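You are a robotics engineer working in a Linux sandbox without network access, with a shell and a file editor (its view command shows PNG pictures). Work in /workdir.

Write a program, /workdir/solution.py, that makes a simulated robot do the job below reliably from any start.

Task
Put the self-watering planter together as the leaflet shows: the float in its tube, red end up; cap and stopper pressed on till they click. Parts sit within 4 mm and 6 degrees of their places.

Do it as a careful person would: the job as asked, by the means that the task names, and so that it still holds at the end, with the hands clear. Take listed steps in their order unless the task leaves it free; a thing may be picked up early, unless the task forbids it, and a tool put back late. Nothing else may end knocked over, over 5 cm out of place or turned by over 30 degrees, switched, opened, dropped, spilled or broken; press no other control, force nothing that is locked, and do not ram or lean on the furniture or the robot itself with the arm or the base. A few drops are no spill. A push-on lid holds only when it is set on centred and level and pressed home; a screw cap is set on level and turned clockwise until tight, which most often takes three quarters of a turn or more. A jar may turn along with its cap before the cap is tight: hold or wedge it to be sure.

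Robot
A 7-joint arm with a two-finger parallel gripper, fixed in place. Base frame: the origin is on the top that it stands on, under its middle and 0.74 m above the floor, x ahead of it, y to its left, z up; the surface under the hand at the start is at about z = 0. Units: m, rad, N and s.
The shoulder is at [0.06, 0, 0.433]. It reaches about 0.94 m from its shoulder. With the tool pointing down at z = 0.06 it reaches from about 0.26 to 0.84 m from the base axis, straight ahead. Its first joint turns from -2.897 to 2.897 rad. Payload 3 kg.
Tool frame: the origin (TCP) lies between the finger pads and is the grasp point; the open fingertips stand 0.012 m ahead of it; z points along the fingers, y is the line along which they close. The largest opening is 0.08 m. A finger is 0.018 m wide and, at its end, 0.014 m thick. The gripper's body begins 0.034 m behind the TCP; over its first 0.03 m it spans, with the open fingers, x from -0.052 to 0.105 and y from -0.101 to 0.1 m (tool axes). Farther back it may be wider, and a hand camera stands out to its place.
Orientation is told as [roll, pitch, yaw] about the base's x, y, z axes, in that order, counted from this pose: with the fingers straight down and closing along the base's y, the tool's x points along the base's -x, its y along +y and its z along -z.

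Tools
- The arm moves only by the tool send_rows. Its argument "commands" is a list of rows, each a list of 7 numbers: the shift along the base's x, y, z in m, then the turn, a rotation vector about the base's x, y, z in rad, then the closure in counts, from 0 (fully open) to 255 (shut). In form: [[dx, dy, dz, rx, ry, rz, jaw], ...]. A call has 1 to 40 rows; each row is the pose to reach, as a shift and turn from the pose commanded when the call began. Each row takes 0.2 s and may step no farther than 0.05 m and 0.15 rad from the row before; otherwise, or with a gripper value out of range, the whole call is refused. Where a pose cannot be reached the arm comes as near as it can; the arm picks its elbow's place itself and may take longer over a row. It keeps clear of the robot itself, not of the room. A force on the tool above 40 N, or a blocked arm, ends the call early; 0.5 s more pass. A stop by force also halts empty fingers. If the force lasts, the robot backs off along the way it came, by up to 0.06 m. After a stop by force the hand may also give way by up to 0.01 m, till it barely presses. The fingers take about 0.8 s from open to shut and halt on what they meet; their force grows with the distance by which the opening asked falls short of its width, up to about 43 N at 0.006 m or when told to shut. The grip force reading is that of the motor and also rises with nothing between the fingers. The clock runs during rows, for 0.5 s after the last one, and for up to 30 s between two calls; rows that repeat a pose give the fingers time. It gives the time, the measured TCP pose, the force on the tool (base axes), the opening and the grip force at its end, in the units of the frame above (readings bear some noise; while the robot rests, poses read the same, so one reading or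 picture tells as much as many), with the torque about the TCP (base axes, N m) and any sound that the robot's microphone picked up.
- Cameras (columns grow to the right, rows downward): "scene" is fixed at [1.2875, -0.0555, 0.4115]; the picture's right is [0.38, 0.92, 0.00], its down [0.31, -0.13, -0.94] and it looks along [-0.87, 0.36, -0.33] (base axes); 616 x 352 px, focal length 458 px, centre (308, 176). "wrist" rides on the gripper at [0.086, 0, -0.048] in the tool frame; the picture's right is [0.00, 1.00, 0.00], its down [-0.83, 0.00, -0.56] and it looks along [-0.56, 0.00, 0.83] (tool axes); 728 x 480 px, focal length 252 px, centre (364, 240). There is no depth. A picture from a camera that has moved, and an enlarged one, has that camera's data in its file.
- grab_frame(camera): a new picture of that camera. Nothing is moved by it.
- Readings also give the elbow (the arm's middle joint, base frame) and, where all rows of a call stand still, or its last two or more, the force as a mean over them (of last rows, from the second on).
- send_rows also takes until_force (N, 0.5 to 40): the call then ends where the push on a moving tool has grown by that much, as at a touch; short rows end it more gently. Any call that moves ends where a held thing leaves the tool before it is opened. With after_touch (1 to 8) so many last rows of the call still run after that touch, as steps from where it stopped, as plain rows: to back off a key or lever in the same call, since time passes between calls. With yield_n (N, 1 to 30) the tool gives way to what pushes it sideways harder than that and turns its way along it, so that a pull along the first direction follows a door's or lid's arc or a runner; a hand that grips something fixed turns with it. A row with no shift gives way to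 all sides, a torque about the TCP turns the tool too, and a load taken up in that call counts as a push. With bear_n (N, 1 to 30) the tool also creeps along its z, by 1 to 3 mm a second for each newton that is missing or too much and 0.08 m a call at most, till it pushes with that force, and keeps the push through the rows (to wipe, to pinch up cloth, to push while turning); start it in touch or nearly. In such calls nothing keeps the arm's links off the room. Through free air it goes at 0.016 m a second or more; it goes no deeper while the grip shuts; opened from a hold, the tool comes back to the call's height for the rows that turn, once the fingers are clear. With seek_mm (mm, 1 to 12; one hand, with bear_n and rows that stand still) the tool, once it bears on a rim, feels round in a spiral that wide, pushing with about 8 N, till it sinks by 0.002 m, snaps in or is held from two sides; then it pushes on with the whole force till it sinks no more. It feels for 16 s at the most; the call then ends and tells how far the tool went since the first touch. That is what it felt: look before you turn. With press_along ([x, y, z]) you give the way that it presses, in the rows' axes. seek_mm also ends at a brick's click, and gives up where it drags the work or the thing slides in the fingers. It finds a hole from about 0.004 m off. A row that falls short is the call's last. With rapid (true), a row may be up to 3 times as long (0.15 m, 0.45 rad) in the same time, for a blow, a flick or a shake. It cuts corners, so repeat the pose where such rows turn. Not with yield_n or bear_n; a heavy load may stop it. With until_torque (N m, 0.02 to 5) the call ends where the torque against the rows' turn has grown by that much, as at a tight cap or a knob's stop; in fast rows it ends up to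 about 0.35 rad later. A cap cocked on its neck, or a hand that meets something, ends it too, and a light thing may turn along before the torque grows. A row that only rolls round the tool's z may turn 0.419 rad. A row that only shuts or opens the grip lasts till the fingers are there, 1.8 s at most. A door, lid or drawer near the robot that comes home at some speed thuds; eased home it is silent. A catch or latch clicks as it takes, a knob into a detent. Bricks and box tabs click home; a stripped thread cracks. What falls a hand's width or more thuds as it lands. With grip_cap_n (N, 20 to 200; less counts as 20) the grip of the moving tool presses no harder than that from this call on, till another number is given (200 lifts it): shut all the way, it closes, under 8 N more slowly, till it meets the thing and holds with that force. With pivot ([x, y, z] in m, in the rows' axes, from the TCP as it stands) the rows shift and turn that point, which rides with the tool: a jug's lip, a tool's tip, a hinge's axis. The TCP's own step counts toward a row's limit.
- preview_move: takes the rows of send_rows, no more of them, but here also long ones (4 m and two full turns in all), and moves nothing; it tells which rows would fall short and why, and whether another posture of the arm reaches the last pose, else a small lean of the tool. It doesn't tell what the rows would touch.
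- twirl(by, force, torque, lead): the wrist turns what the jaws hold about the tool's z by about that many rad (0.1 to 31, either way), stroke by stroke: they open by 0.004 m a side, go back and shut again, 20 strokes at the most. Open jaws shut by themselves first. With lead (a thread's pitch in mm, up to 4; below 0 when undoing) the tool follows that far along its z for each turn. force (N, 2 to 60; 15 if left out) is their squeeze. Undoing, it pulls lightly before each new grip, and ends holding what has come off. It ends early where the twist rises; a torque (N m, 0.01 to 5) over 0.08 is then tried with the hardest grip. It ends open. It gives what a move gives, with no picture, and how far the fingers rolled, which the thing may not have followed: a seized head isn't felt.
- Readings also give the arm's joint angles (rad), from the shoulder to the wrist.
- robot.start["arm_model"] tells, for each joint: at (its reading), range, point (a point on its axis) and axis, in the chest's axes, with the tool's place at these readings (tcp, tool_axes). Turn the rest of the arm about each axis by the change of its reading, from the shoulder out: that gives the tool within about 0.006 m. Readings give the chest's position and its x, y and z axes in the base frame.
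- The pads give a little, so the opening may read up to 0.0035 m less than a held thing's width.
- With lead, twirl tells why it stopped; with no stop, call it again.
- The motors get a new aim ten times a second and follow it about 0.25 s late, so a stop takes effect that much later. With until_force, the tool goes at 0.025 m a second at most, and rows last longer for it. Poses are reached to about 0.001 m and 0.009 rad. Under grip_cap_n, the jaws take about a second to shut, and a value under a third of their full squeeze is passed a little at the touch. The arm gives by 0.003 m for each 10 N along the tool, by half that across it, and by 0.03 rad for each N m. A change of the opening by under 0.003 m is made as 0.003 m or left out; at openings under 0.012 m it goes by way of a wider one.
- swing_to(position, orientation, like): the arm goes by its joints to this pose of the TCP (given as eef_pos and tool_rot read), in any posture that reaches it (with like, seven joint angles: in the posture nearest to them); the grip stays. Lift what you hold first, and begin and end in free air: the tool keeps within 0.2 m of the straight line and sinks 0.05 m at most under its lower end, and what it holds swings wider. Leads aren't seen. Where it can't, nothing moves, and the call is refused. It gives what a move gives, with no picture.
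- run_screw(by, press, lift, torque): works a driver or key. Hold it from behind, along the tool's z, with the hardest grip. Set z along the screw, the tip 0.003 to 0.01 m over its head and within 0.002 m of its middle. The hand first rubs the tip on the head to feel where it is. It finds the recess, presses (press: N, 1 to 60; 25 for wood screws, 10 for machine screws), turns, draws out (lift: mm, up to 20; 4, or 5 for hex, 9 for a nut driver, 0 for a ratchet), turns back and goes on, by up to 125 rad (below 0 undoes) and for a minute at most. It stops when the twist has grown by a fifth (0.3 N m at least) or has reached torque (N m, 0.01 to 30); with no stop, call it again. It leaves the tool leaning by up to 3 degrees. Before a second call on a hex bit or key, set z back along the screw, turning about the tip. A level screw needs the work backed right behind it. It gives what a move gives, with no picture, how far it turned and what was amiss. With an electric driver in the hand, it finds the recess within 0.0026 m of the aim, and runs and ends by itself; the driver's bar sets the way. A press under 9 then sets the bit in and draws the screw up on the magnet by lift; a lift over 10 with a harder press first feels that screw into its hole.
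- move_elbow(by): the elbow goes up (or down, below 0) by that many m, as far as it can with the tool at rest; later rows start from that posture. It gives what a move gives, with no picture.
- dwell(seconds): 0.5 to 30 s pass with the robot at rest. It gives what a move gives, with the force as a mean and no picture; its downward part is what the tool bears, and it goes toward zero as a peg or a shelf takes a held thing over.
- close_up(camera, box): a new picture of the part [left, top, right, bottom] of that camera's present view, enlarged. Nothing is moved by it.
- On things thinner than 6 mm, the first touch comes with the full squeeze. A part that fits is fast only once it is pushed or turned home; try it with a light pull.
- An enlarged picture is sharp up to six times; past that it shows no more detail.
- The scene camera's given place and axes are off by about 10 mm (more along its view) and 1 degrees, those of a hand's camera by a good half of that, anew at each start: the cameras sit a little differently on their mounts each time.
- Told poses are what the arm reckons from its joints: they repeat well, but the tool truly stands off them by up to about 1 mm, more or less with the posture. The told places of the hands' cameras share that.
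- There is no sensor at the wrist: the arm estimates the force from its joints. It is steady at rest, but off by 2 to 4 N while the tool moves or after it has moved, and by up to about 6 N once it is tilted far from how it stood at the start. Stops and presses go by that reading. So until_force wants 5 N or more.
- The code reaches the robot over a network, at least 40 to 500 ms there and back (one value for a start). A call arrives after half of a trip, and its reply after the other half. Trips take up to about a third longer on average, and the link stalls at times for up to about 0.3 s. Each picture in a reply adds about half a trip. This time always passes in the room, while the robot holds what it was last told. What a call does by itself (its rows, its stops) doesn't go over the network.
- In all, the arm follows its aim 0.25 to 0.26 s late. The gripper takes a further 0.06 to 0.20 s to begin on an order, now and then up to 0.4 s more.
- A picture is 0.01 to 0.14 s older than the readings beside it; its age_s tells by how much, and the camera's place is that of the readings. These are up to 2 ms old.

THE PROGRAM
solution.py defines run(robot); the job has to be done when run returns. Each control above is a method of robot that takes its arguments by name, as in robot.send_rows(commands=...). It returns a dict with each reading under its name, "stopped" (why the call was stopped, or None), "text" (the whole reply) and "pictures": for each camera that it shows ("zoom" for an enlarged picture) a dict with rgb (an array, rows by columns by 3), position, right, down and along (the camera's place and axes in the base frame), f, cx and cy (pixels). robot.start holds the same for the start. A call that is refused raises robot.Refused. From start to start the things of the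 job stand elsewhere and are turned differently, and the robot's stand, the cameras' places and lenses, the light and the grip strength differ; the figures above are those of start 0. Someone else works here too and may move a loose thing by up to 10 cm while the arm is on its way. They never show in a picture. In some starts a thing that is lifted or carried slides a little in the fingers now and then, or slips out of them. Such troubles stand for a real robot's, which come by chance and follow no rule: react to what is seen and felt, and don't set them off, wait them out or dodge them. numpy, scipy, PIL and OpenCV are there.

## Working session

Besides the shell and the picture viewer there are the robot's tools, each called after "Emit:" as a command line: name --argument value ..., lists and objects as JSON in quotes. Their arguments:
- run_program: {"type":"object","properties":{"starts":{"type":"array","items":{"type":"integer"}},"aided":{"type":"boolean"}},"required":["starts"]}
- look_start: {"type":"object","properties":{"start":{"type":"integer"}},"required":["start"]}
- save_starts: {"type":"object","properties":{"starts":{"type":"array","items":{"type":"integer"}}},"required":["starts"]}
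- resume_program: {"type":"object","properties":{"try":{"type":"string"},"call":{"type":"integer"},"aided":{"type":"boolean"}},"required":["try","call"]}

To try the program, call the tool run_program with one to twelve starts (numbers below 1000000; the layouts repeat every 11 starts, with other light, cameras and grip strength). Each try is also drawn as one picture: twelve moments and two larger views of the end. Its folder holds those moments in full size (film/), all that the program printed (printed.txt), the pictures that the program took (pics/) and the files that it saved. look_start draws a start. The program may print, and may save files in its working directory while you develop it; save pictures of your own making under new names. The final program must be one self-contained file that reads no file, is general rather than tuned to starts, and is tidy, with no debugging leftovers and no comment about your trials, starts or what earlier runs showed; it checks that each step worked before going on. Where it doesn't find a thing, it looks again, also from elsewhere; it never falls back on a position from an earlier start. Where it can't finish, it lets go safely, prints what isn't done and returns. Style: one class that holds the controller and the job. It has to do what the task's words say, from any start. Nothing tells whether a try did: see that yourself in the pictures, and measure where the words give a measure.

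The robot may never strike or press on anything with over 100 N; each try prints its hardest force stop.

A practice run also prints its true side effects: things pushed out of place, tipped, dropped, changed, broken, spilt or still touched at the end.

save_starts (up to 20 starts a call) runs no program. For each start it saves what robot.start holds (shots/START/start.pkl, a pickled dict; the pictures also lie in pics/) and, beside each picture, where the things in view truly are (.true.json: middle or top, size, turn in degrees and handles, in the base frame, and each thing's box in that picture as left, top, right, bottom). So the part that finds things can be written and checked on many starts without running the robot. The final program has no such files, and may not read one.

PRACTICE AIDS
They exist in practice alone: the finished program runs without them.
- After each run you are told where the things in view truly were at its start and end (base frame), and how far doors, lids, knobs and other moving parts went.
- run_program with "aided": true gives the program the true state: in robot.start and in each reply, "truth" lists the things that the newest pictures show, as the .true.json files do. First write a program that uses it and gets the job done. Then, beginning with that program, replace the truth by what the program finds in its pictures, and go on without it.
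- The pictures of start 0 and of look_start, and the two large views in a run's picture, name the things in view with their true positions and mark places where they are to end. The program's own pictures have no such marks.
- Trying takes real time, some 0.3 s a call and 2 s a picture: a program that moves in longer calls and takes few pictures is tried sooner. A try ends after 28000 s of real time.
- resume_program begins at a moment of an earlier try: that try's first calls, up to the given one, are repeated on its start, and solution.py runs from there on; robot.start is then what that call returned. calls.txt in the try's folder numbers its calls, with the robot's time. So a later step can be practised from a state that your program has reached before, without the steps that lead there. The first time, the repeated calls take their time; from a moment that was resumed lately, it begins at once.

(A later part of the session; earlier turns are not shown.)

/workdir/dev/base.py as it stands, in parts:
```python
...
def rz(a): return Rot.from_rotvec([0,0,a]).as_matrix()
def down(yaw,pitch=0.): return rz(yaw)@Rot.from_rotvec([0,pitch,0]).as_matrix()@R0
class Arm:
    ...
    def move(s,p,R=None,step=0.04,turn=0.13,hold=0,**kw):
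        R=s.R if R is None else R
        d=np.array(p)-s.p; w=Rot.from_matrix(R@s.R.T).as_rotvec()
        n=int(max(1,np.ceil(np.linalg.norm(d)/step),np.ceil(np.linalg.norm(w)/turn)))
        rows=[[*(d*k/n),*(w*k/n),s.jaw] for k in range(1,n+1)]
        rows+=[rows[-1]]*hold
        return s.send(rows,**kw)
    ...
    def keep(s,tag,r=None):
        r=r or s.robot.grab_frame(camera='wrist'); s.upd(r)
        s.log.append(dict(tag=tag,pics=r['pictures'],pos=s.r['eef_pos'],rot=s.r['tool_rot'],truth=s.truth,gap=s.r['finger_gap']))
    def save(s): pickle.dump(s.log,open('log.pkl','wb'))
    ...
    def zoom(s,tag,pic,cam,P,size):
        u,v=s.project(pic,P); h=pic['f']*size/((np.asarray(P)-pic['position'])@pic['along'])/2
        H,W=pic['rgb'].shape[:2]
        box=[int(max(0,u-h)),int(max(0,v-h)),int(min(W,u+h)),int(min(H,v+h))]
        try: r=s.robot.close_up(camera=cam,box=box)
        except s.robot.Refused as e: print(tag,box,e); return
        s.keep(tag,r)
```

```bash
cd /workdir && cat dev/e6.py && cat mont.py && ls runs/009_start1 && ls runs/009_start1/pics | head -100
```

```text
def run(robot):
    a=Arm(robot)
    def tr(*names,tag='x'):
        r=robot.grab_frame(camera='wrist'); a.keep(tag,r)
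        print('      ',tag,[(t['name'][-6:],t['centre'],t['yaw'],t['tilt']) for t in r['truth'] if t['name'] in names])
        return r['pictures']['wrist']
    def say(tag):
        r=a.r; print(tag,r['time'],r['eef_pos'],'F',r['wrist_force'],'gap',r['finger_gap'],r.get('heard'),(r['stopped'] or '')[:16])
    T0={}
    for t in a.truth: T0.setdefault(t['name'],[]).append(t)
    C=lambda n,k=0: np.array(T0[n][k]['centre'])*[1,1,0]
    Z=np.array([0,0,1.]); H=np.pi/2
    sc=robot.start['pictures']['scene']
    deck=C('planter deck')
    for i,(off,z,yaw,pt) in enumerate([([.1,.08,0],.25,1.2,0),([0,.1,0],.2,2.2,0),([0,.04,0],.2,3.4,0),([0,.02,0],.16,4.6,0)]):
        a.move(deck+off+z*Z,down(yaw,pt),hold=2); p=tr('planter deck',tag='cal%d'%i); deck=np.array(a.T('planter deck')['centre'])*[1,1,0]; a.zoom('calz%d'%i,p,'wrist',deck,.18)
    dy=np.radians(a.T('planter deck')['yaw']); t=C('planter trough'); ty=np.radians(T0['planter trough'][0]['yaw']); ex=rz(ty)[:,0]
    a.move(deck+[0,0.0,0.13],down(3*H,-.15)); a.grip(0.05); tr('planter deck')
    a.move(deck+0.05*Z); a.move(deck+0.0195*Z,step=.01,hold=1); a.grip(0); say('grip'); tr('planter deck')
    a.move(a.p+[0,0.0,0.01],step=.005); a.move(a.p+[0,0.02,0.0],step=.01); a.move(a.p+0.1*Z,step=.02,hold=2); say('lift'); tr('planter deck')
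    a.move(t+0.105*Z,down(3*H+ty-dy,-.15),step=.02,hold=2); say('over'); tr('planter deck',tag='deck_hover')
    a.move(t+0.06*Z,step=.004,until_force=6); say('in'); tr('planter deck','planter trough')
    a.grip(0.05); a.move(a.p+0.12*Z); tr('planter deck','planter trough',tag='deck_done')
    seat=a.T('planter deck')['foot_top_z']; print(seat); t=np.array(a.T('planter deck')['centre'])*[1,1,0]
    def do(name,k,zg,yaw,op,tgt,zhover,zend,yaw2=None,pitch=0,f=6,back=0,below=0.02,size=.08):
        c=C(name,k); R=down(yaw,pitch); b=-back*rz(yaw+np.pi)[:,0]*-1
        pre=c+zg*Z+[-back,0,0]
        ap=-R[:,2] if abs(pitch)>.4 else Z
        a.move(np.r_[a.p[:2],0.22]); a.move(np.r_[(pre+ap*.08)[:2],0.22],R); a.grip(op); a.move(pre+ap*.08,hold=2); p=tr(name,tag=name+'_pre'); a.zoom(name+'_prez',p,'wrist',c+(zg-below)*Z,size)
        a.move(pre,step=.005,until_force=8); say(name+' pre'); a.grip(0); say('grip')
        a.move(np.r_[pre[:2],0.24],step=.02,hold=1)
        tgt=tgt+[-back,0,0]
        a.move(tgt+0.24*Z,down(yaw if yaw2 is None else yaw2,pitch),step=.03); a.move(tgt+zhover*Z,step=.02,hold=2); say('hover'); p=tr(name,tag=name+'_hover'); a.zoom(name+'_hoverz',p,'wrist',a.p-below*Z,size)
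        a.move(tgt+zend*Z,step=.003,until_force=f); say('in'); tr(name)
    def rel(name,op,ap=Z):
        a.grip(op); say('open'); a.move(a.p+0.07*ap,step=.02,hold=2); p=tr(name,tag=name+'_done'); a.zoom(name+'_donez',p,'wrist',a.p-.07*ap-0.015*Z,.1)
    do('filler stopper',0,0.029,H,0.045,t,seat[1]+0.03,seat[1]+0.0,pitch=-.2,below=.015,size=.06)
    for f in(8,12,16):
        a.move(a.p-0.012*Z,step=.001,until_force=f); say('press'); tr('filler stopper')
    rel('filler stopper',0.045)
    do('gauge tube',0,0.100,H,0.04,t+0.108*ex,seat[0]+0.105,seat[0]+0.03,below=.04,size=.12); rel('gauge tube',0.04)
    top=a.T('gauge tube')['foot_top_z'][1]; g=np.array(a.T('gauge tube')['centre'])*[1,1,0]
    do('gauge float',0,0.091,H,0.03,g,top+0.09,top+0.014,below=.04,size=.12); rel('gauge float',0.03)
    do('gauge cap',0,0.0235,H,0.038,g,top+0.025,top-0.005,pitch=-.2,size=.06)
    a.move(a.p-0.006*Z,step=.001,until_force=12); say('press'); tr('gauge cap','gauge tube')
    rel('gauge cap',0.045)
    do('net basket',0,0.058,0,0.07,t-0.056*ex,seat[0]+0.06,seat[0]+0.01,yaw2=0.7,size=.11); rel('net basket',0.064)
    do('net basket',1,0.058,0,0.07,t+0.056*ex,seat[0]+0.06,seat[0]+0.01,yaw2=0.9,size=.11); rel('net basket',0.064)
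    a.move([0.5,0.25,0.25],down(1.6))
    do('seedling plug',0,0.057,np.pi,0.075,t-0.056*ex,seat[0]+0.075,seat[0]+0.02,pitch=.75,back=.003,size=.11); rel('seedling plug',0.075,-a.R[:,2])
    do('seedling plug',1,0.057,np.pi,0.075,t+0.056*ex,seat[0]+0.075,seat[0]+0.02,pitch=.75,back=.003,size=.11); rel('seedling plug',0.075,-a.R[:,2])
    a.move(t+[0,0.05,0.22],down(H),hold=2); tr('seedling plug','net basket','gauge float',tag='end'); a.zoom('z',sc,'scene',t+0.08*Z,.2)
    a.save()
import sys,glob
from PIL import Image, ImageDraw
def mont(fs,out,cols=2,scale=1.0):
    ims=[Image.open(f).convert('RGB') for f in fs]
    w=int(max(i.size[0] for i in ims)*scale);h=int(max(i.size[1] for i in ims)*scale)
    rows=(len(ims)+cols-1)//cols
    M=Image.new('RGB',(w*cols,h*rows))
    for k,i in enumerate(ims):
        i=i.resize((int(i.size[0]*scale),int(i.size[1]*scale)),Image.LANCZOS)
        ImageDraw.Draw(i).text((4,4),'/'.join(fs[k].split('/')[-3:]),fill=(255,0,255))
        M.paste(i,((k%cols)*w,(k//cols)*h))
    M.save(out)
if __name__=='__main__':
    mont(sys.argv[4:],sys.argv[1],int(sys.argv[2]),float(sys.argv[3]))
calls.txt
film
film.png
log.pkl
pics
printed.txt
solution.py
000_scene.json
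000_scene.png
000_wrist.json
000_wrist.png
002_wrist.json
002_wrist.png
003_zoom.json
003_zoom.png
006_wrist.json
006_wrist.png
007_zoom.json
007_zoom.png
009_wrist.json
009_wrist.png
010_zoom.json
010_zoom.png
013_wrist.json
013_wrist.png
014_zoom.json
014_zoom.png
017_wrist.json
017_wrist.png
022_wrist.json
022_wrist.png
027_wrist.json
027_wrist.png
029_wrist.json
029_wrist.png
032_wrist.json
032_wrist.png
035_wrist.json
035_wrist.png
041_wrist.json
041_wrist.png
042_zoom.json
042_zoom.png
050_wrist.json
050_wrist.png
051_zoom.json
051_zoom.png
054_wrist.json
054_wrist.png
056_wrist.json
056_wrist.png
058_wrist.json
058_wrist.png
061_wrist.json
061_wrist.png
064_wrist.json
064_wrist.png
065_zoom.json
065_zoom.png
071_wrist.json
071_wrist.png
073_zoom.json
073_zoom.png
081_wrist.json
081_wrist.png
082_zoom.json
082_zoom.png
085_wrist.json
085_wrist.png
088_wrist.json
088_wrist.png
089_zoom.json
089_zoom.png
095_wrist.json
095_wrist.png
096_zoom.json
096_zoom.png
104_wrist.json
104_wrist.png
105_zoom.json
105_zoom.png
108_wrist.json
108_wrist.png
111_wrist.json
111_wrist.png
112_zoom.json
112_zoom.png
118_wrist.json
118_wrist.png
119_zoom.json
119_zoom.png
127_wrist.json
127_wrist.png
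128_zoom.json
128_zoom.png
130_wrist.json
130_wrist.png
132_wrist.json
132_wrist.png
136_wrist.json
136_wrist.png
137_zoom.json
137_zoom.png
142_wrist.json
142_wrist.png
143_zoom.json
143_zoom.png
```

View /workdir/start0/pics/000_scene.png

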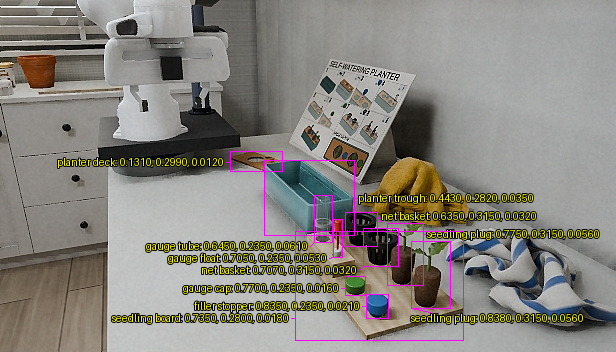

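View /workdir/runs/009_start1/film.png

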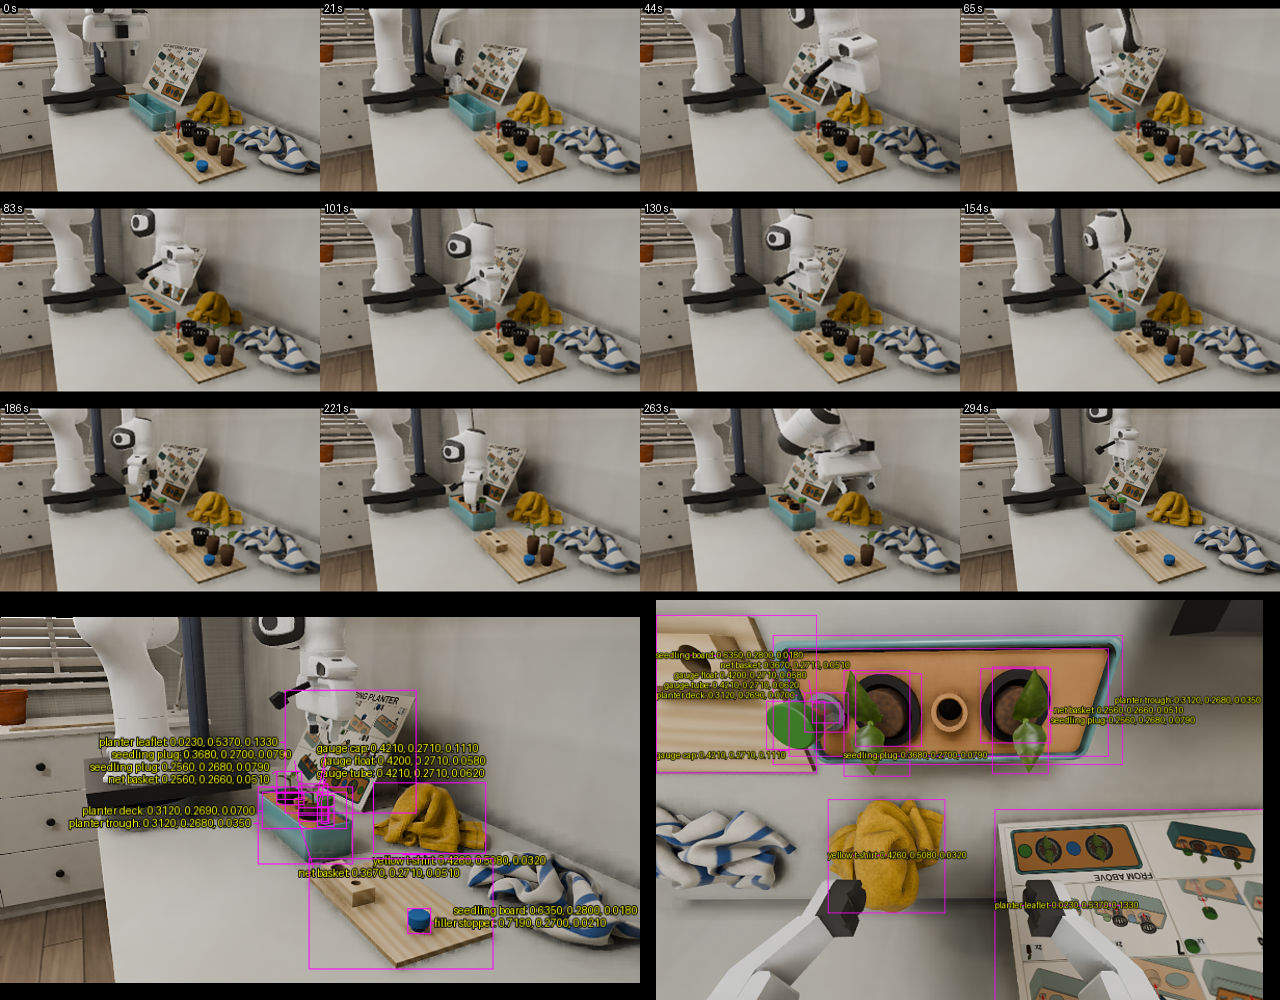

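```bash
cd /workdir && P=runs/009_start1/pics && python3 mont.py v/a.png 3 0.7 $P/041_wrist.png $P/042_zoom.png $P/071_wrist.png $P/081_wrist.png $P/082_zoom.png $P/089_zoom.png $P/096_zoom.png $P/104_wrist.png $P/105_zoom.png $P/112_zoom.png $P/127_wrist.png $P/128_zoom.png
```

```text
(no output)
```

View /workdir/v/a.png

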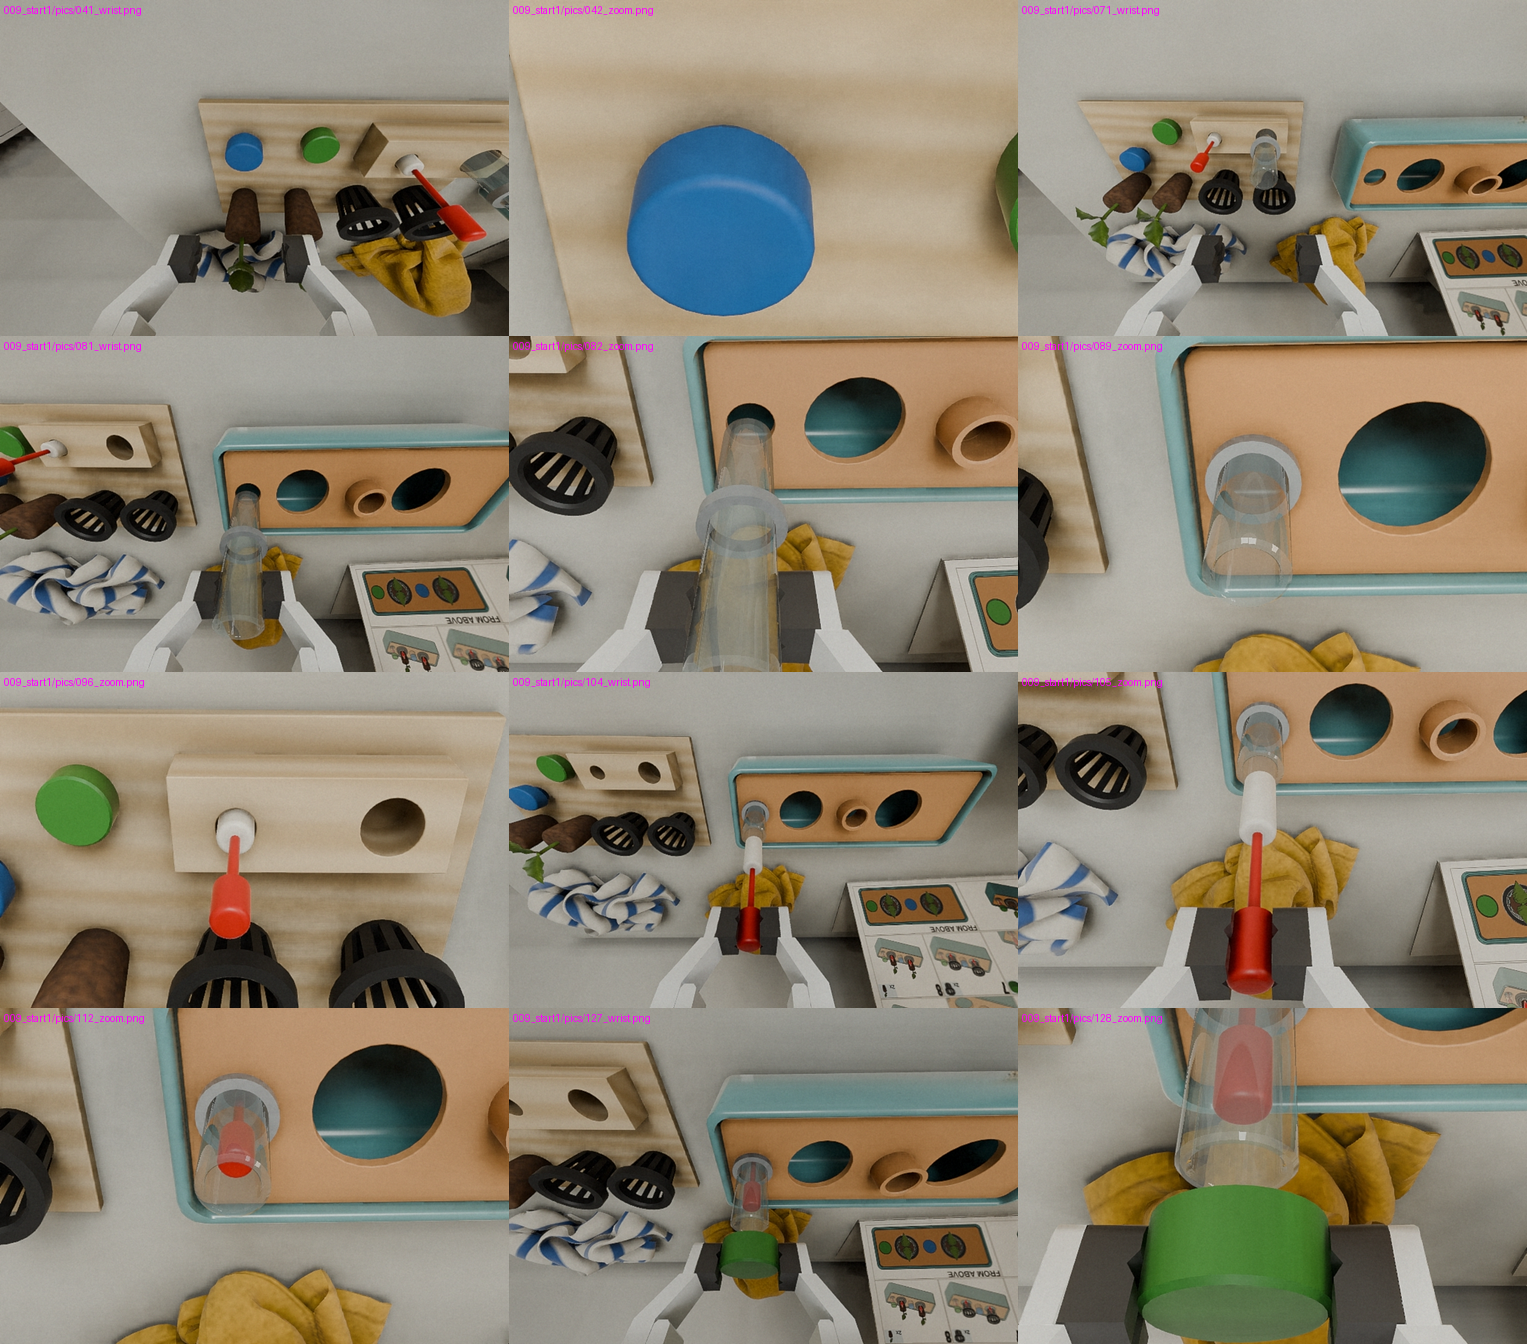

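```bash
cd /workdir && python3 -c "
import pickle,json
s=pickle.load(open('shots/0/start.pkl','rb'))
print(json.dumps(s['arm_model'])[:2500]); print([k for k in s])
for i in range(20):
    s=pickle.load(open(f'shots/{i}/start.pkl','rb')); print(i,s['eef_pos'],s['tool_rot'],s['joint angles'],round(s['pictures']['wrist']['f']),round(s['pictures']['scene']['f']))
"; cat shots/0/pics/000_scene.true.json | head -c 1500; sed -n 1,12p runs/009_start1/calls.txt
```

```text
{"at": [0.0548, -0.05341, -0.01536, 2.64574, -0.00105, 0.55013, 0.04294], "range": [[-2.86234, 2.86234], [-1.72788, 1.72788], [-2.86234, 2.86234], [0.10472, 3.03687], [-2.86234, 2.86234], [-0.57596, 3.12414], [-3.64774, 2.07694]], "point": [[0.06, 0.0, 0.0], [0.06, 0.0, 0.0], [0.0432, -0.0009, 0.3156], [0.1255, 0.0023, 0.32], [0.3961, 0.0133, 0.0355], [0.3961, 0.0133, 0.0355], [0.4839, 0.0168, -0.0715]], "axis": [[0.0, 0.0, 1.0], [-0.0548, 0.9985, 0.0], [-0.0533, -0.0029, 0.9986], [-0.0395, 0.9992, 0.0008], [0.5216, 0.0213, -0.8529], [-0.0404, 0.9992, 0.0002], [-0.0009, 0.0002, -1.0]], "slides": [false, false, false, false, false, false, false], "tcp": [0.4839, 0.0169, -0.1715], "tool_axes": [[-1.0, 0.0025, 0.0009], [0.0025, 1.0, 0.0002], [-0.0009, 0.0002, -1.0]]}
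['stopped', 'text', 'time', 'eef_pos', 'tool_rot', 'wrist_force', 'torque', 'finger_gap', 'grip_force', 'joint angles', 'elbow', 'chest position', 'chest axes', 'pictures', 'arm_model']
0 [0.4839, 0.0168, 0.2615] [0.0, 0.0, -0.002] [0.054, -0.054, -0.016, 2.646, -0.002, 0.55, 0.044] 252 458
1 [0.4533, 0.1045, 0.2992] [0.0, 0.0, -0.002] [0.222, -0.199, 0.04, 2.681, 0.012, 0.66, 0.251] 252 470
2 [0.5392, -0.0374, 0.346] [0.0, 0.0, 0.0] [0.374, -0.093, -0.45, 2.405, -0.054, 0.822, -0.037] 252 428
3 [0.4404, -0.0218, 0.3254] [0.0, 0.0, 0.0] [-0.049, -0.342, -0.009, 2.738, -0.005, 0.745, -0.052] 252 465
4 [0.4591, 0.3202, 0.3365] [0.0, 0.0, -0.002] [0.675, 0.017, 0.002, 2.311, 0.0, 0.813, 0.677] 252 484
5 [0.4822, 0.1253, 0.3399] [0.0, 0.0, 0.0] [0.246, -0.19, 0.044, 2.541, 0.01, 0.789, 0.281] 252 398
6 [0.5151, 0.0817, 0.3269] [0.0, 0.0, 0.0] [0.138, -0.101, 0.042, 2.484, 0.005, 0.759, 0.175] 252 424
7 [0.4926, 0.1037, 0.298] [0.0, -0.002, -0.002] [0.192, -0.091, 0.045, 2.564, 0.007, 0.667, 0.232] 252 484
8 [0.4754, 0.2953, 0.2805] [0.0, 0.0, 0.0] [0.616, 0.117, 0.0, 2.354, 0.0, 0.67, 0.618] 252 416
9 [0.4923, -0.0125, 0.2925] [0.0, 0.0, -0.001] [0.168, -0.112, -0.199, 2.604, -0.037, 0.648, 0.0] 252 434
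10 [0.4529, -0.1729, 0.3047] [0.0, 0.002, 0.0] [0.682, -0.321, -1.129, 2.588, -0.436, 0.744, -0.094] 252 484
11 [0.4822, -0.0523, 0.3279] [0.0, 0.0, -0.002] [0.079, -0.213, -0.206, 2.599, -0.063, 0.752, -0.075] 252 484
12 [0.2775, 0.3968, 0.2908] [0.0, 0.0, 0.0] [1.031, -0.052, 0.038, 2.541, 0.003, 0.653, 1.066] 252 480
13 [0.4933, 0.0557, 0.2603] [0.0, 0.0, 0.0] [0.115, -0.017, 0.012, 2.606, 0.0, 0.553, 0.127] 252 421
14 [0.508, 0.0406, 0.3137] [0.0, 0.0, 0.0] [0.049, -0.11, 0.044, 2.534, 0.007, 0.716, 0.086] 252 460
15 [0.4777, 0.061, 0.3349] [0.0, 0.0, -0.002] [0.108, -0.234, 0.038, 2.602, 0.012, 0.771, 0.136] 252 484
16 [0.4998, -0.1455, 0.2717] [0.0, 0.0, -0.002] [-0.311, 0.021, -0.009, 2.515, 0.0, 0.606, -0.318] 252 484
17 [0.4479, 0.3357, 0.3447] [0.0, 0.0, 0.002] [0.703, 0.009, 0.009, 2.299, 0.0, 0.834, 0.712] 252 484
18 [0.3609, 0.2481, 0.2606] [0.002, -0.002, -0.002] [0.658, -0.143, 0.035, 2.756, 0.01, 0.525, 0.682] 252 484
19 [0.2586, 0.4144, 0.3305] [0.0, 0.0, 0.002] [1.065, -0.115, 0.059, 2.489, 0.01, 0.768, 1.115] 252 484
{"time_s": 0.0, "things": [{"name": "planter trough", "centre": [0.443, 0.282, 0.035], "size": [0.27, 0.1, 0.07], "yaw": 2.0, "tilt": 0, "foot_top_z": [0.0, 0.07], "box": [264, 160, 354, 235]}, {"name": "planter deck", "centre": [0.131, 0.299, 0.012], "size": [0.256, 0.086, 0.024], "yaw": 24.0, "tilt": 0, "foot_top_z": [0.0, 0.024], "box": [230, 151, 282, 171]}, {"name": "gauge tube", "centre": [0.645, 0.235, 0.061], "size": [0.031, 0.029, 0.104], "yaw": 0.0, "tilt": 0, "foot_top_z": [0.009, 0.113], "box": [314, 195, 332, 242]}, {"name": "gauge float", "centre": [0.705, 0.235, 0.053], "size": [0.014, 0.014, 0.088], "yaw": 0.0, "tilt": 0, "foot_top_z": [0.009, 0.097], "box": [333, 219, 342, 257]}, {"name": "net basket", "centre": [0.635, 0.315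, 0.032], "size": [0.058, 0.058, 0.046], "yaw": 0.0, "tilt": 0, "foot_top_z": [0.009, 0.055], "box": [345, 212, 377, 246]}, {"name": "seedling plug", "centre": [0.775, 0.315, 0.056], "size": [0.037, 0.068, 0.095], "yaw": 0.0, "tilt": 0, "foot_top_z": [0.009, 0.104], "box": [387, 223, 423, 285]}, {"name": "net basket", "centre": [0.707, 0.315, 0.032], "size": [0.058, 0.058, 0.046], "yaw": 0.0, "tilt": 0, "foot_top_z": [0.009, 0.055], "box": [363, 228, 398, 266]}, {"name": "seedling plug", "centre": [0.838, 0.315, 0.056], "size": [0.037, 0.068, 0.095], "yaw": 0.0, "tilt": 0, "foot_top_z": [0.009, 0.104], "box": [411, 241, 450, 308]}, {"name": "filler stopper", "centre": [0.835, 0.235, 0.021], "size": [0.031, 0.031, 0.024], "yaw": 0.0, "tilt1 3.4 s send_rows
2 3.7 s grab_frame
3 4.0 s close_up
4 6.9 s send_rows
5 7.1 s grab_frame
6 7.4 s close_up
7 10.7 s send_rows
8 10.9 s grab_frame
9 11.3 s close_up
10 14.5 s send_rows
11 14.8 s grab_frame
12 15.1 s close_up
```

View /workdir/v/all_wrist.png

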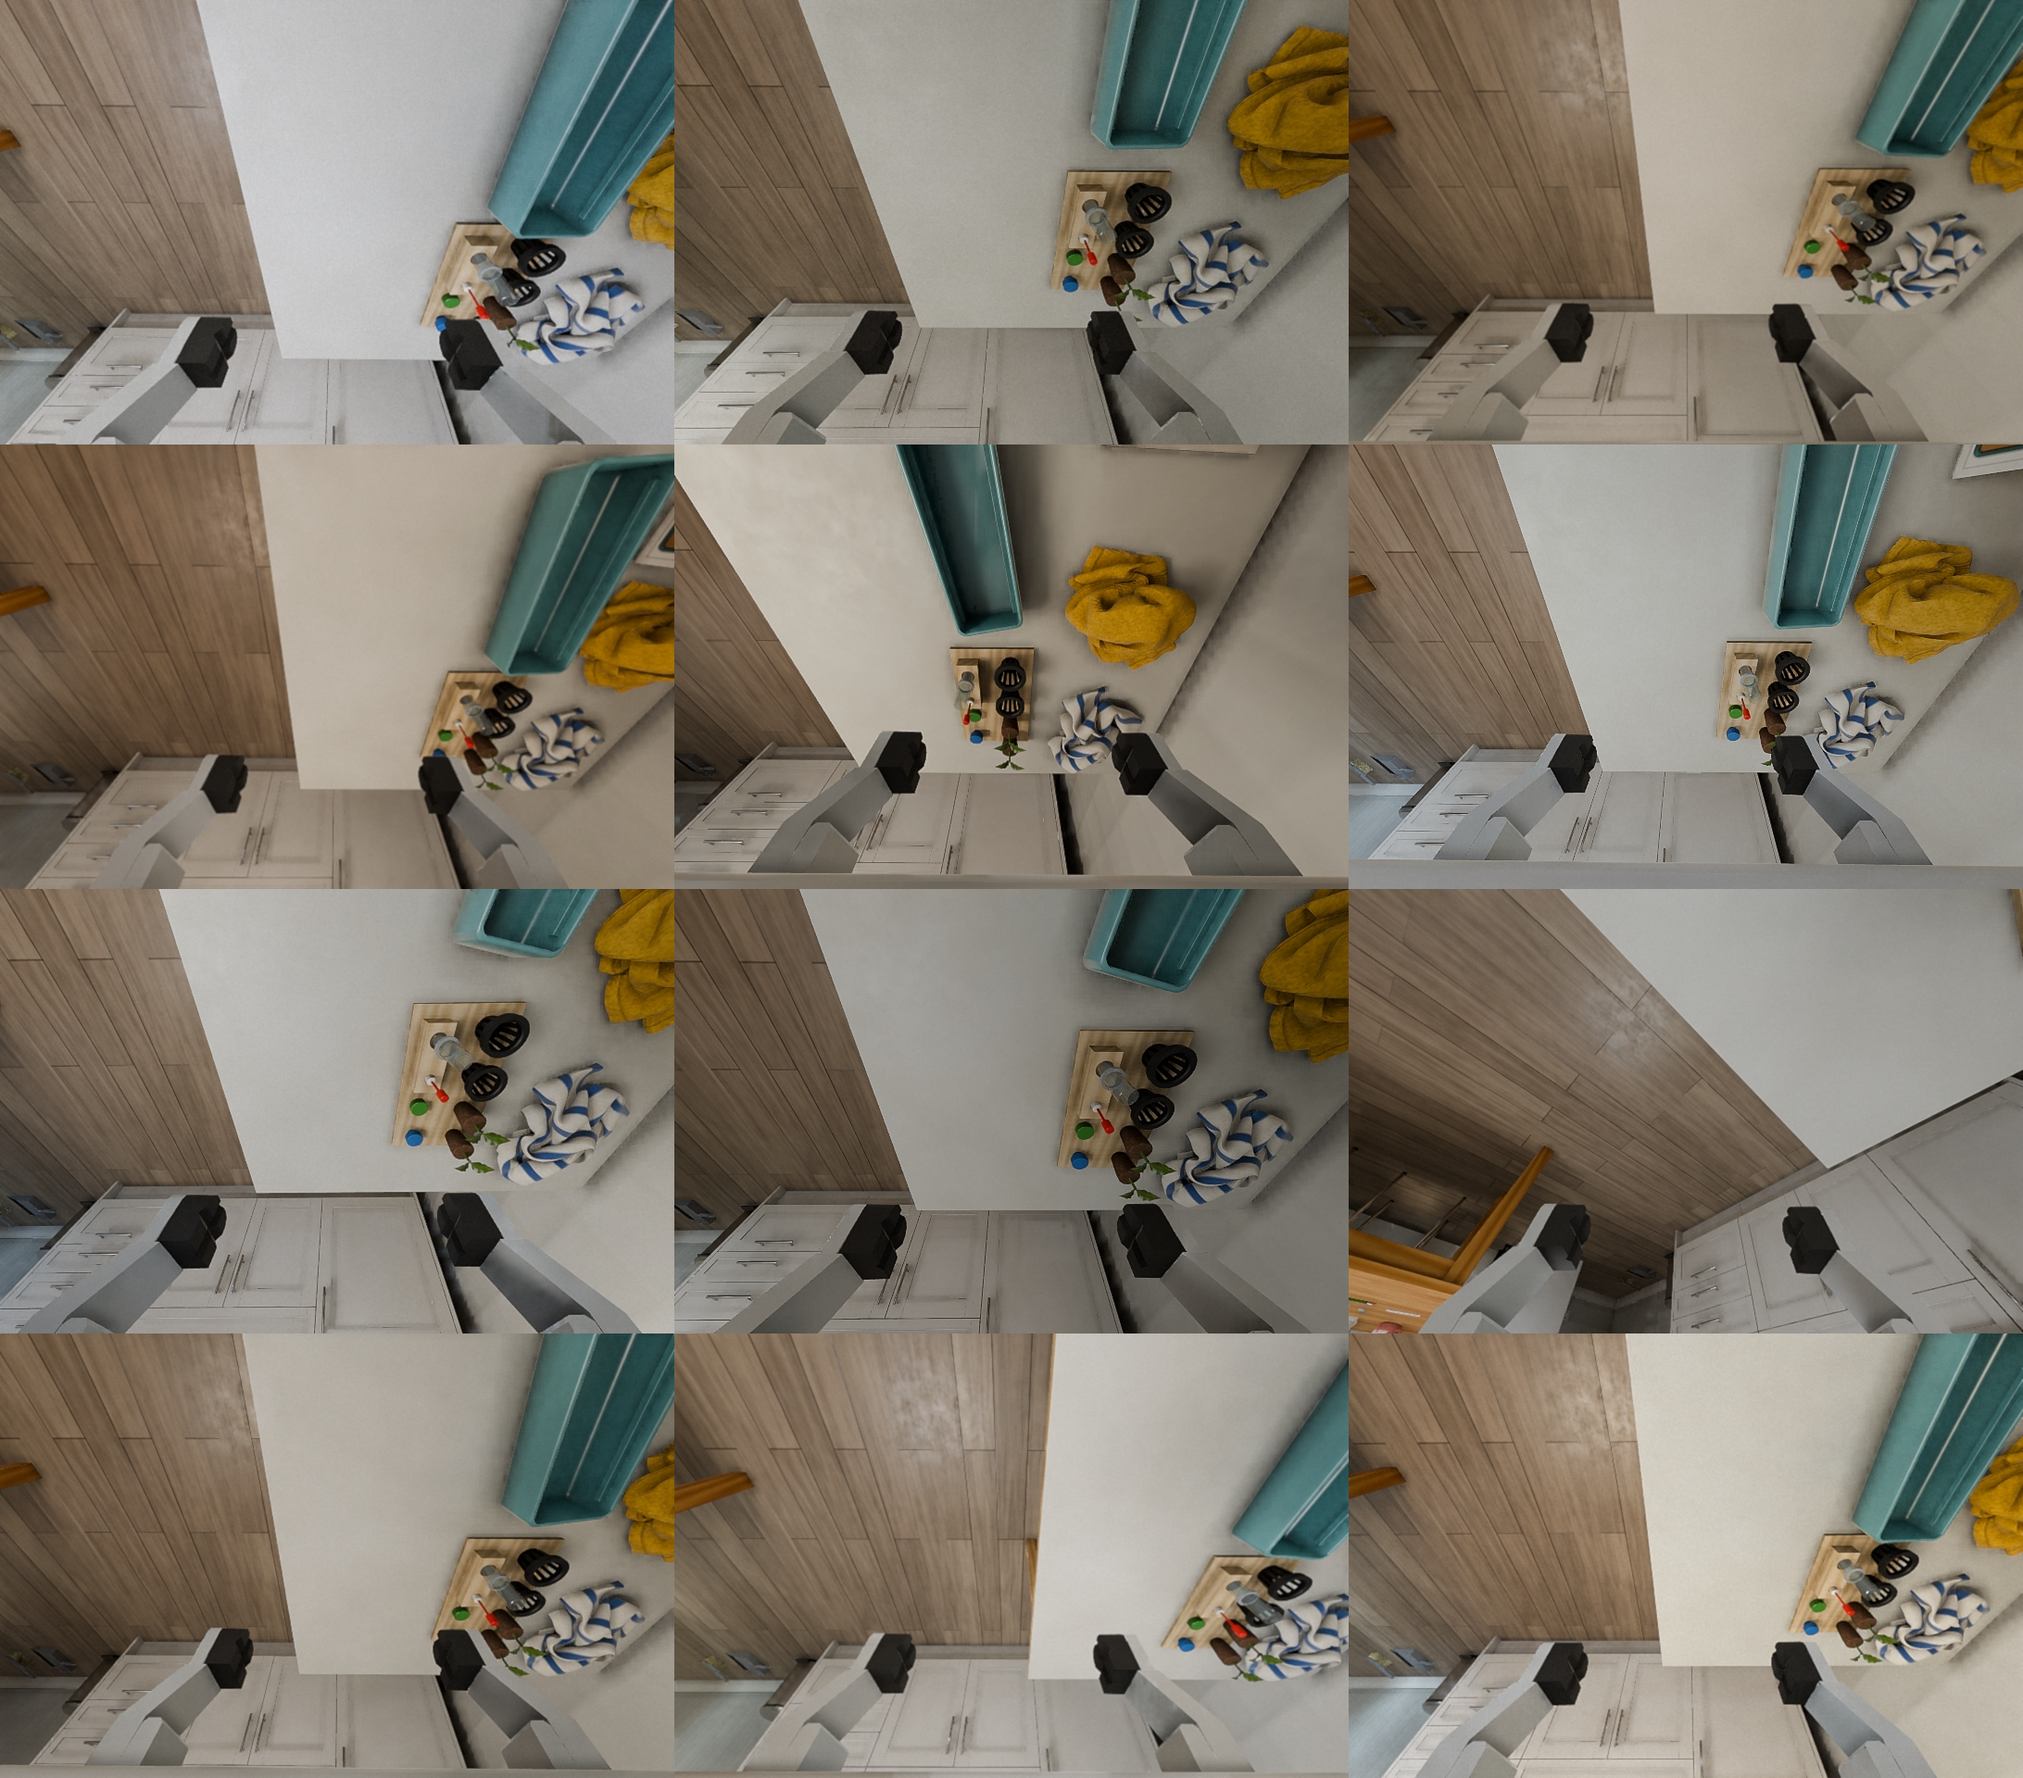

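```bash
cd /workdir && mkdir -p src && cat > dev/e7.py <<'EOF'
def run(robot):
    a=Arm(robot)
    Z=np.array([0,0,1.])
    CAM=np.array([.086,0,-.048]); AL=np.array([-.56,0,.83])
    def vantage(t,d,yaw,pitch):
        R=down(yaw,pitch); al=R@(Rot.from_rotvec([0,.12,0]).as_matrix()@AL)
        return np.array(t)-d*al-R@CAM,R
    st={'yaw':0.}
    def go(t,d,yaw,pitch):
        p,R=vantage(t,d,yaw,pitch)
        p0=a.p.copy(); y0=st['yaw']; n=int(max(1,np.ceil(abs(yaw-y0)/1.2)))
        for k in range(1,n+1):
            a.move(p0+(p-p0)*k/n,down(y0+(yaw-y0)*k/n,pitch),hold=2 if k==n else 0)
        st['yaw']=yaw
        if a.r['stopped']: print('STOP',a.r['stopped'][:100])
    a.keep('start',robot.start)
    a.move(a.p+[0,0,.35-a.p[2]])
    T={t['name']:t for t in a.truth}
    tr=np.array(T['planter trough']['centre'])*[1,1,0]; ty=np.radians(T['planter trough']['yaw']); ex=rz(ty)[:,0]
    az=lambda p:np.arctan2(p[1],p[0]-.06)
    def pair(tag):
        a.keep(tag+'a'); a.move(a.p+.04*a.R[:,1],hold=2); a.keep(tag+'b')
    go(tr,.42,az(tr),.3); pair('ov0')
    t=tr-.3*ex; t=t if az(t)<2 else tr-.2*ex
    go(t,.42,min(az(t),2.2)+.1,.2); pair('ov1')
    t=tr+.3*ex; go(t,.42,az(t),.2); pair('ov2')
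    T={t['name']:t for t in a.truth}
    b=np.array(T['seedling board']['centre'])*[1,1,0]
    go(b,.27,az(b)+1.2,.45); a.keep('board0'); p=a.log[-1]['pics']['wrist']
    if 'gauge tube' in T: a.zoom('tube0',p,'wrist',T['gauge tube']['centre'],.14)
    go(b,.27,az(b),.0); a.keep('board1'); p=a.log[-1]['pics']['wrist']
    if 'gauge tube' in T: a.zoom('tube1',p,'wrist',T['gauge tube']['centre'],.14)
    for k,(dy,pt) in enumerate([(-1.4,.3),(.3,.55),(1.6,.1),(3.1,.4)]):
        go(tr+.04*Z,.3,az(tr)+dy,pt); a.keep('tr%d'%k)
    # wrap test of long preview rows
    rows=[]
    for k in range(1,7):
        rows.append([0,0,0,*Rot.from_rotvec([0,0,-k*.8]).as_rotvec(),0])
    print(robot.preview_move(commands=rows)['text'][:300])
    rows.append([0,0,0,*Rot.from_rotvec([0,0,-7*.8]).as_rotvec(),0])
    r=robot.preview_move(commands=rows); print(r['text'][:400], list(r))
    a.save()
EOF
cat dev/base.py dev/e7.py > solution.py
```

```text
(no output)
```

Emit:
run_program --starts '[0,8]' --aided true

```text
start 0: the program ran to its end; ended at 54 s after 32 calls; force stops 0; side effects: none; picture: runs/010_start0/film.png
truly, at the start (base frame, m): planter trough middle [0.443, 0.282, 0.035], turned 2.0 degrees; planter deck middle [0.131, 0.299, 0.012], turned 24.0 degrees; gauge tube middle [0.645, 0.235, 0.061], turned 0.0 degrees; gauge float middle [0.705, 0.235, 0.053], turned 0.0 degrees; net basket middle [0.635, 0.315, 0.032], turned 0.0 degrees; seedling plug middle [0.775, 0.315, 0.056], turned 0.0 degrees; net basket middle [0.707, 0.315, 0.032], turned 0.0 degrees; seedling plug middle [0.838, 0.315, 0.056], turned 0.0 degrees; filler stopper middle [0.835, 0.235, 0.021], turned 0.0 degrees; gauge cap middle [0.77, 0.235, 0.016], turned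 0.0 degrees; seedling board middle [0.735, 0.28, 0.018], turned 0.0 degrees
truly, at the end (base frame, m): planter trough middle [0.443, 0.282, 0.035], turned 2.0 degrees; planter deck middle [0.131, 0.299, 0.012], turned 24.0 degrees; gauge tube middle [0.645, 0.235, 0.061], turned 0.0 degrees; gauge float middle [0.705, 0.235, 0.053], turned 0.0 degrees; net basket middle [0.635, 0.315, 0.032], turned 0.0 degrees; seedling plug middle [0.775, 0.315, 0.056], turned 0.0 degrees; net basket middle [0.707, 0.315, 0.032], turned 0.0 degrees; seedling plug middle [0.838, 0.315, 0.056], turned 0.0 degrees; filler stopper middle [0.835, 0.235, 0.021], turned 0.0 degrees; gauge cap middle [0.77, 0.235, 0.016], turned 0.0 degrees; yellow t-shirt middle [0.526, 0.508, 0.032], its own corners (two of the hem, then the upper outer ends) [[0.53, 0.429, 0.001], [0.522, 0.501, 0.001], [0.624, 0.557, 0.001], [0.449, 0.453, 0.001]], the middle of its top edge [0.548, 0.592, 0.005], 20% lying open; seedling board middle [0.735, 0.28, 0.018], turned 0.0 degrees; planter leaflet middle [0.144, 0.54, 0.133], turned 5.0 degrees
would fall short: row 4, 5, 6 (row 4: joint 2, 7 at its end (1 is at the shoulder); short by 0.002 m and 1.798 rad; another posture of the arm reaches the last pose)
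would fall short: row 4, 5, 6, 7 (row 4: joint 2, 7 at its end (1 is at the shoulder); short by 0.002 m and 1.798 rad; another posture of the arm reaches the last pose) ['stopped', 'text', 'would fall short', 'truth', 'pictures']

start 8: the program ran to its end; ended at 40 s after 34 calls; force stops 0; side effects: none; picture: runs/010_start8/film.png
truly, at the start (base frame, m): planter trough middle [0.016, 0.448, 0.035], turned 28.0 degrees; planter deck middle [-0.226, 0.197, 0.012], turned 66.0 degrees; gauge tube middle [0.219, 0.552, 0.061], turned 45.0 degrees; gauge float middle [0.262, 0.594, 0.053], turned 45.0 degrees; net basket middle [0.155, 0.601, 0.032], turned 45.0 degrees; seedling plug middle [0.254, 0.7, 0.056], turned 45.0 degrees; net basket middle [0.206, 0.652, 0.032], turned 45.0 degrees; seedling plug middle [0.299, 0.745, 0.056], turned 45.0 degrees; filler stopper middle [0.353, 0.686, 0.021], turned 45.0 degrees; gauge cap middle [0.307, 0.64, 0.016], turned 45.0 degrees
truly, at the end (base frame, m): planter trough middle [0.016, 0.448, 0.035], turned 28.0 degrees; planter deck middle [-0.226, 0.197, 0.012], turned 66.0 degrees; gauge tube middle [0.219, 0.552, 0.061], turned 45.0 degrees; gauge float middle [0.262, 0.594, 0.053], turned 45.0 degrees; net basket middle [0.155, 0.601, 0.032], turned 45.0 degrees; seedling plug middle [0.254, 0.7, 0.056], turned 45.0 degrees; net basket middle [0.206, 0.652, 0.032], turned 45.0 degrees; seedling plug middle [0.299, 0.745, 0.056], turned 45.0 degrees; filler stopper middle [0.353, 0.686, 0.021], turned 45.0 degrees; gauge cap middle [0.307, 0.64, 0.016], turned 45.0 degrees; yellow t-shirt middle [-0.058, 0.66, 0.032], its own corners (two of the hem, then the upper outer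 ends) [[0.001, 0.608, 0.001], [-0.056, 0.652, 0.001], [-0.024, 0.765, 0.001], [-0.074, 0.567, 0.001]], the middle of its top edge [-0.102, 0.735, 0.005], 20% lying open; seedling board middle [0.251, 0.647, 0.018], turned 45.0 degrees
would fall short: row 1, 4, 5, 6 (row 1: the arm can't take that pose from this posture; short by 0.0 m and 0.785 rad; another posture of the arm reaches the last pose)
would fall short: row 1, 4, 5, 6, 7 (row 1: the arm can't take that pose from this posture; short by 0.0 m and 0.785 rad; another posture of the arm reaches the last pose) ['stopped', 'text', 'would fall short', 'truth', 'pictures']
```

```bash
cd /workdir && python3 mont.py v/a.png 4 0.6 $(ls runs/010_start0/pics/*.png | tail -n +3 | head -12) $(ls runs/010_start8/pics/*.png | tail -n +3 | head -8); cat runs/010_start0/calls.txt | awk '{printf "%s:%s ",$2,$4}'; cat runs/010_start8/printed.txt | head -5
```

```text
1.4:send_rows 4.2:send_rows 4.8:grab_frame 6.8:send_rows 7.3:grab_frame 10.6:send_rows 11.1:grab_frame 13.1:send_rows 13.6:grab_frame 18.4:send_rows 18.9:grab_frame 21.0:send_rows 21.4:grab_frame 25.2:send_rows 25.6:grab_frame 26.4:close_up 30.0:send_rows 30.4:grab_frame 31.2:close_up 34.8:send_rows 35.3:grab_frame 37.9:send_rows 40.8:send_rows 41.2:grab_frame 43.9:send_rows 46.3:send_rows 46.8:grab_frame 49.4:send_rows 52.1:send_rows 52.6:grab_frame 53.2:preview_move 53.7:preview_move would fall short: row 1, 4, 5, 6 (row 1: the arm can't take that pose from this posture; short by 0.0 m and 0.785 rad; another posture of the arm reaches the last pose)
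would fall short: row 1, 4, 5, 6, 7 (row 1: the arm can't take that pose from this posture; short by 0.0 m and 0.785 rad; another posture of the arm reaches the last pose) ['stopped', 'text', 'would fall short', 'truth', 'pictures']
```

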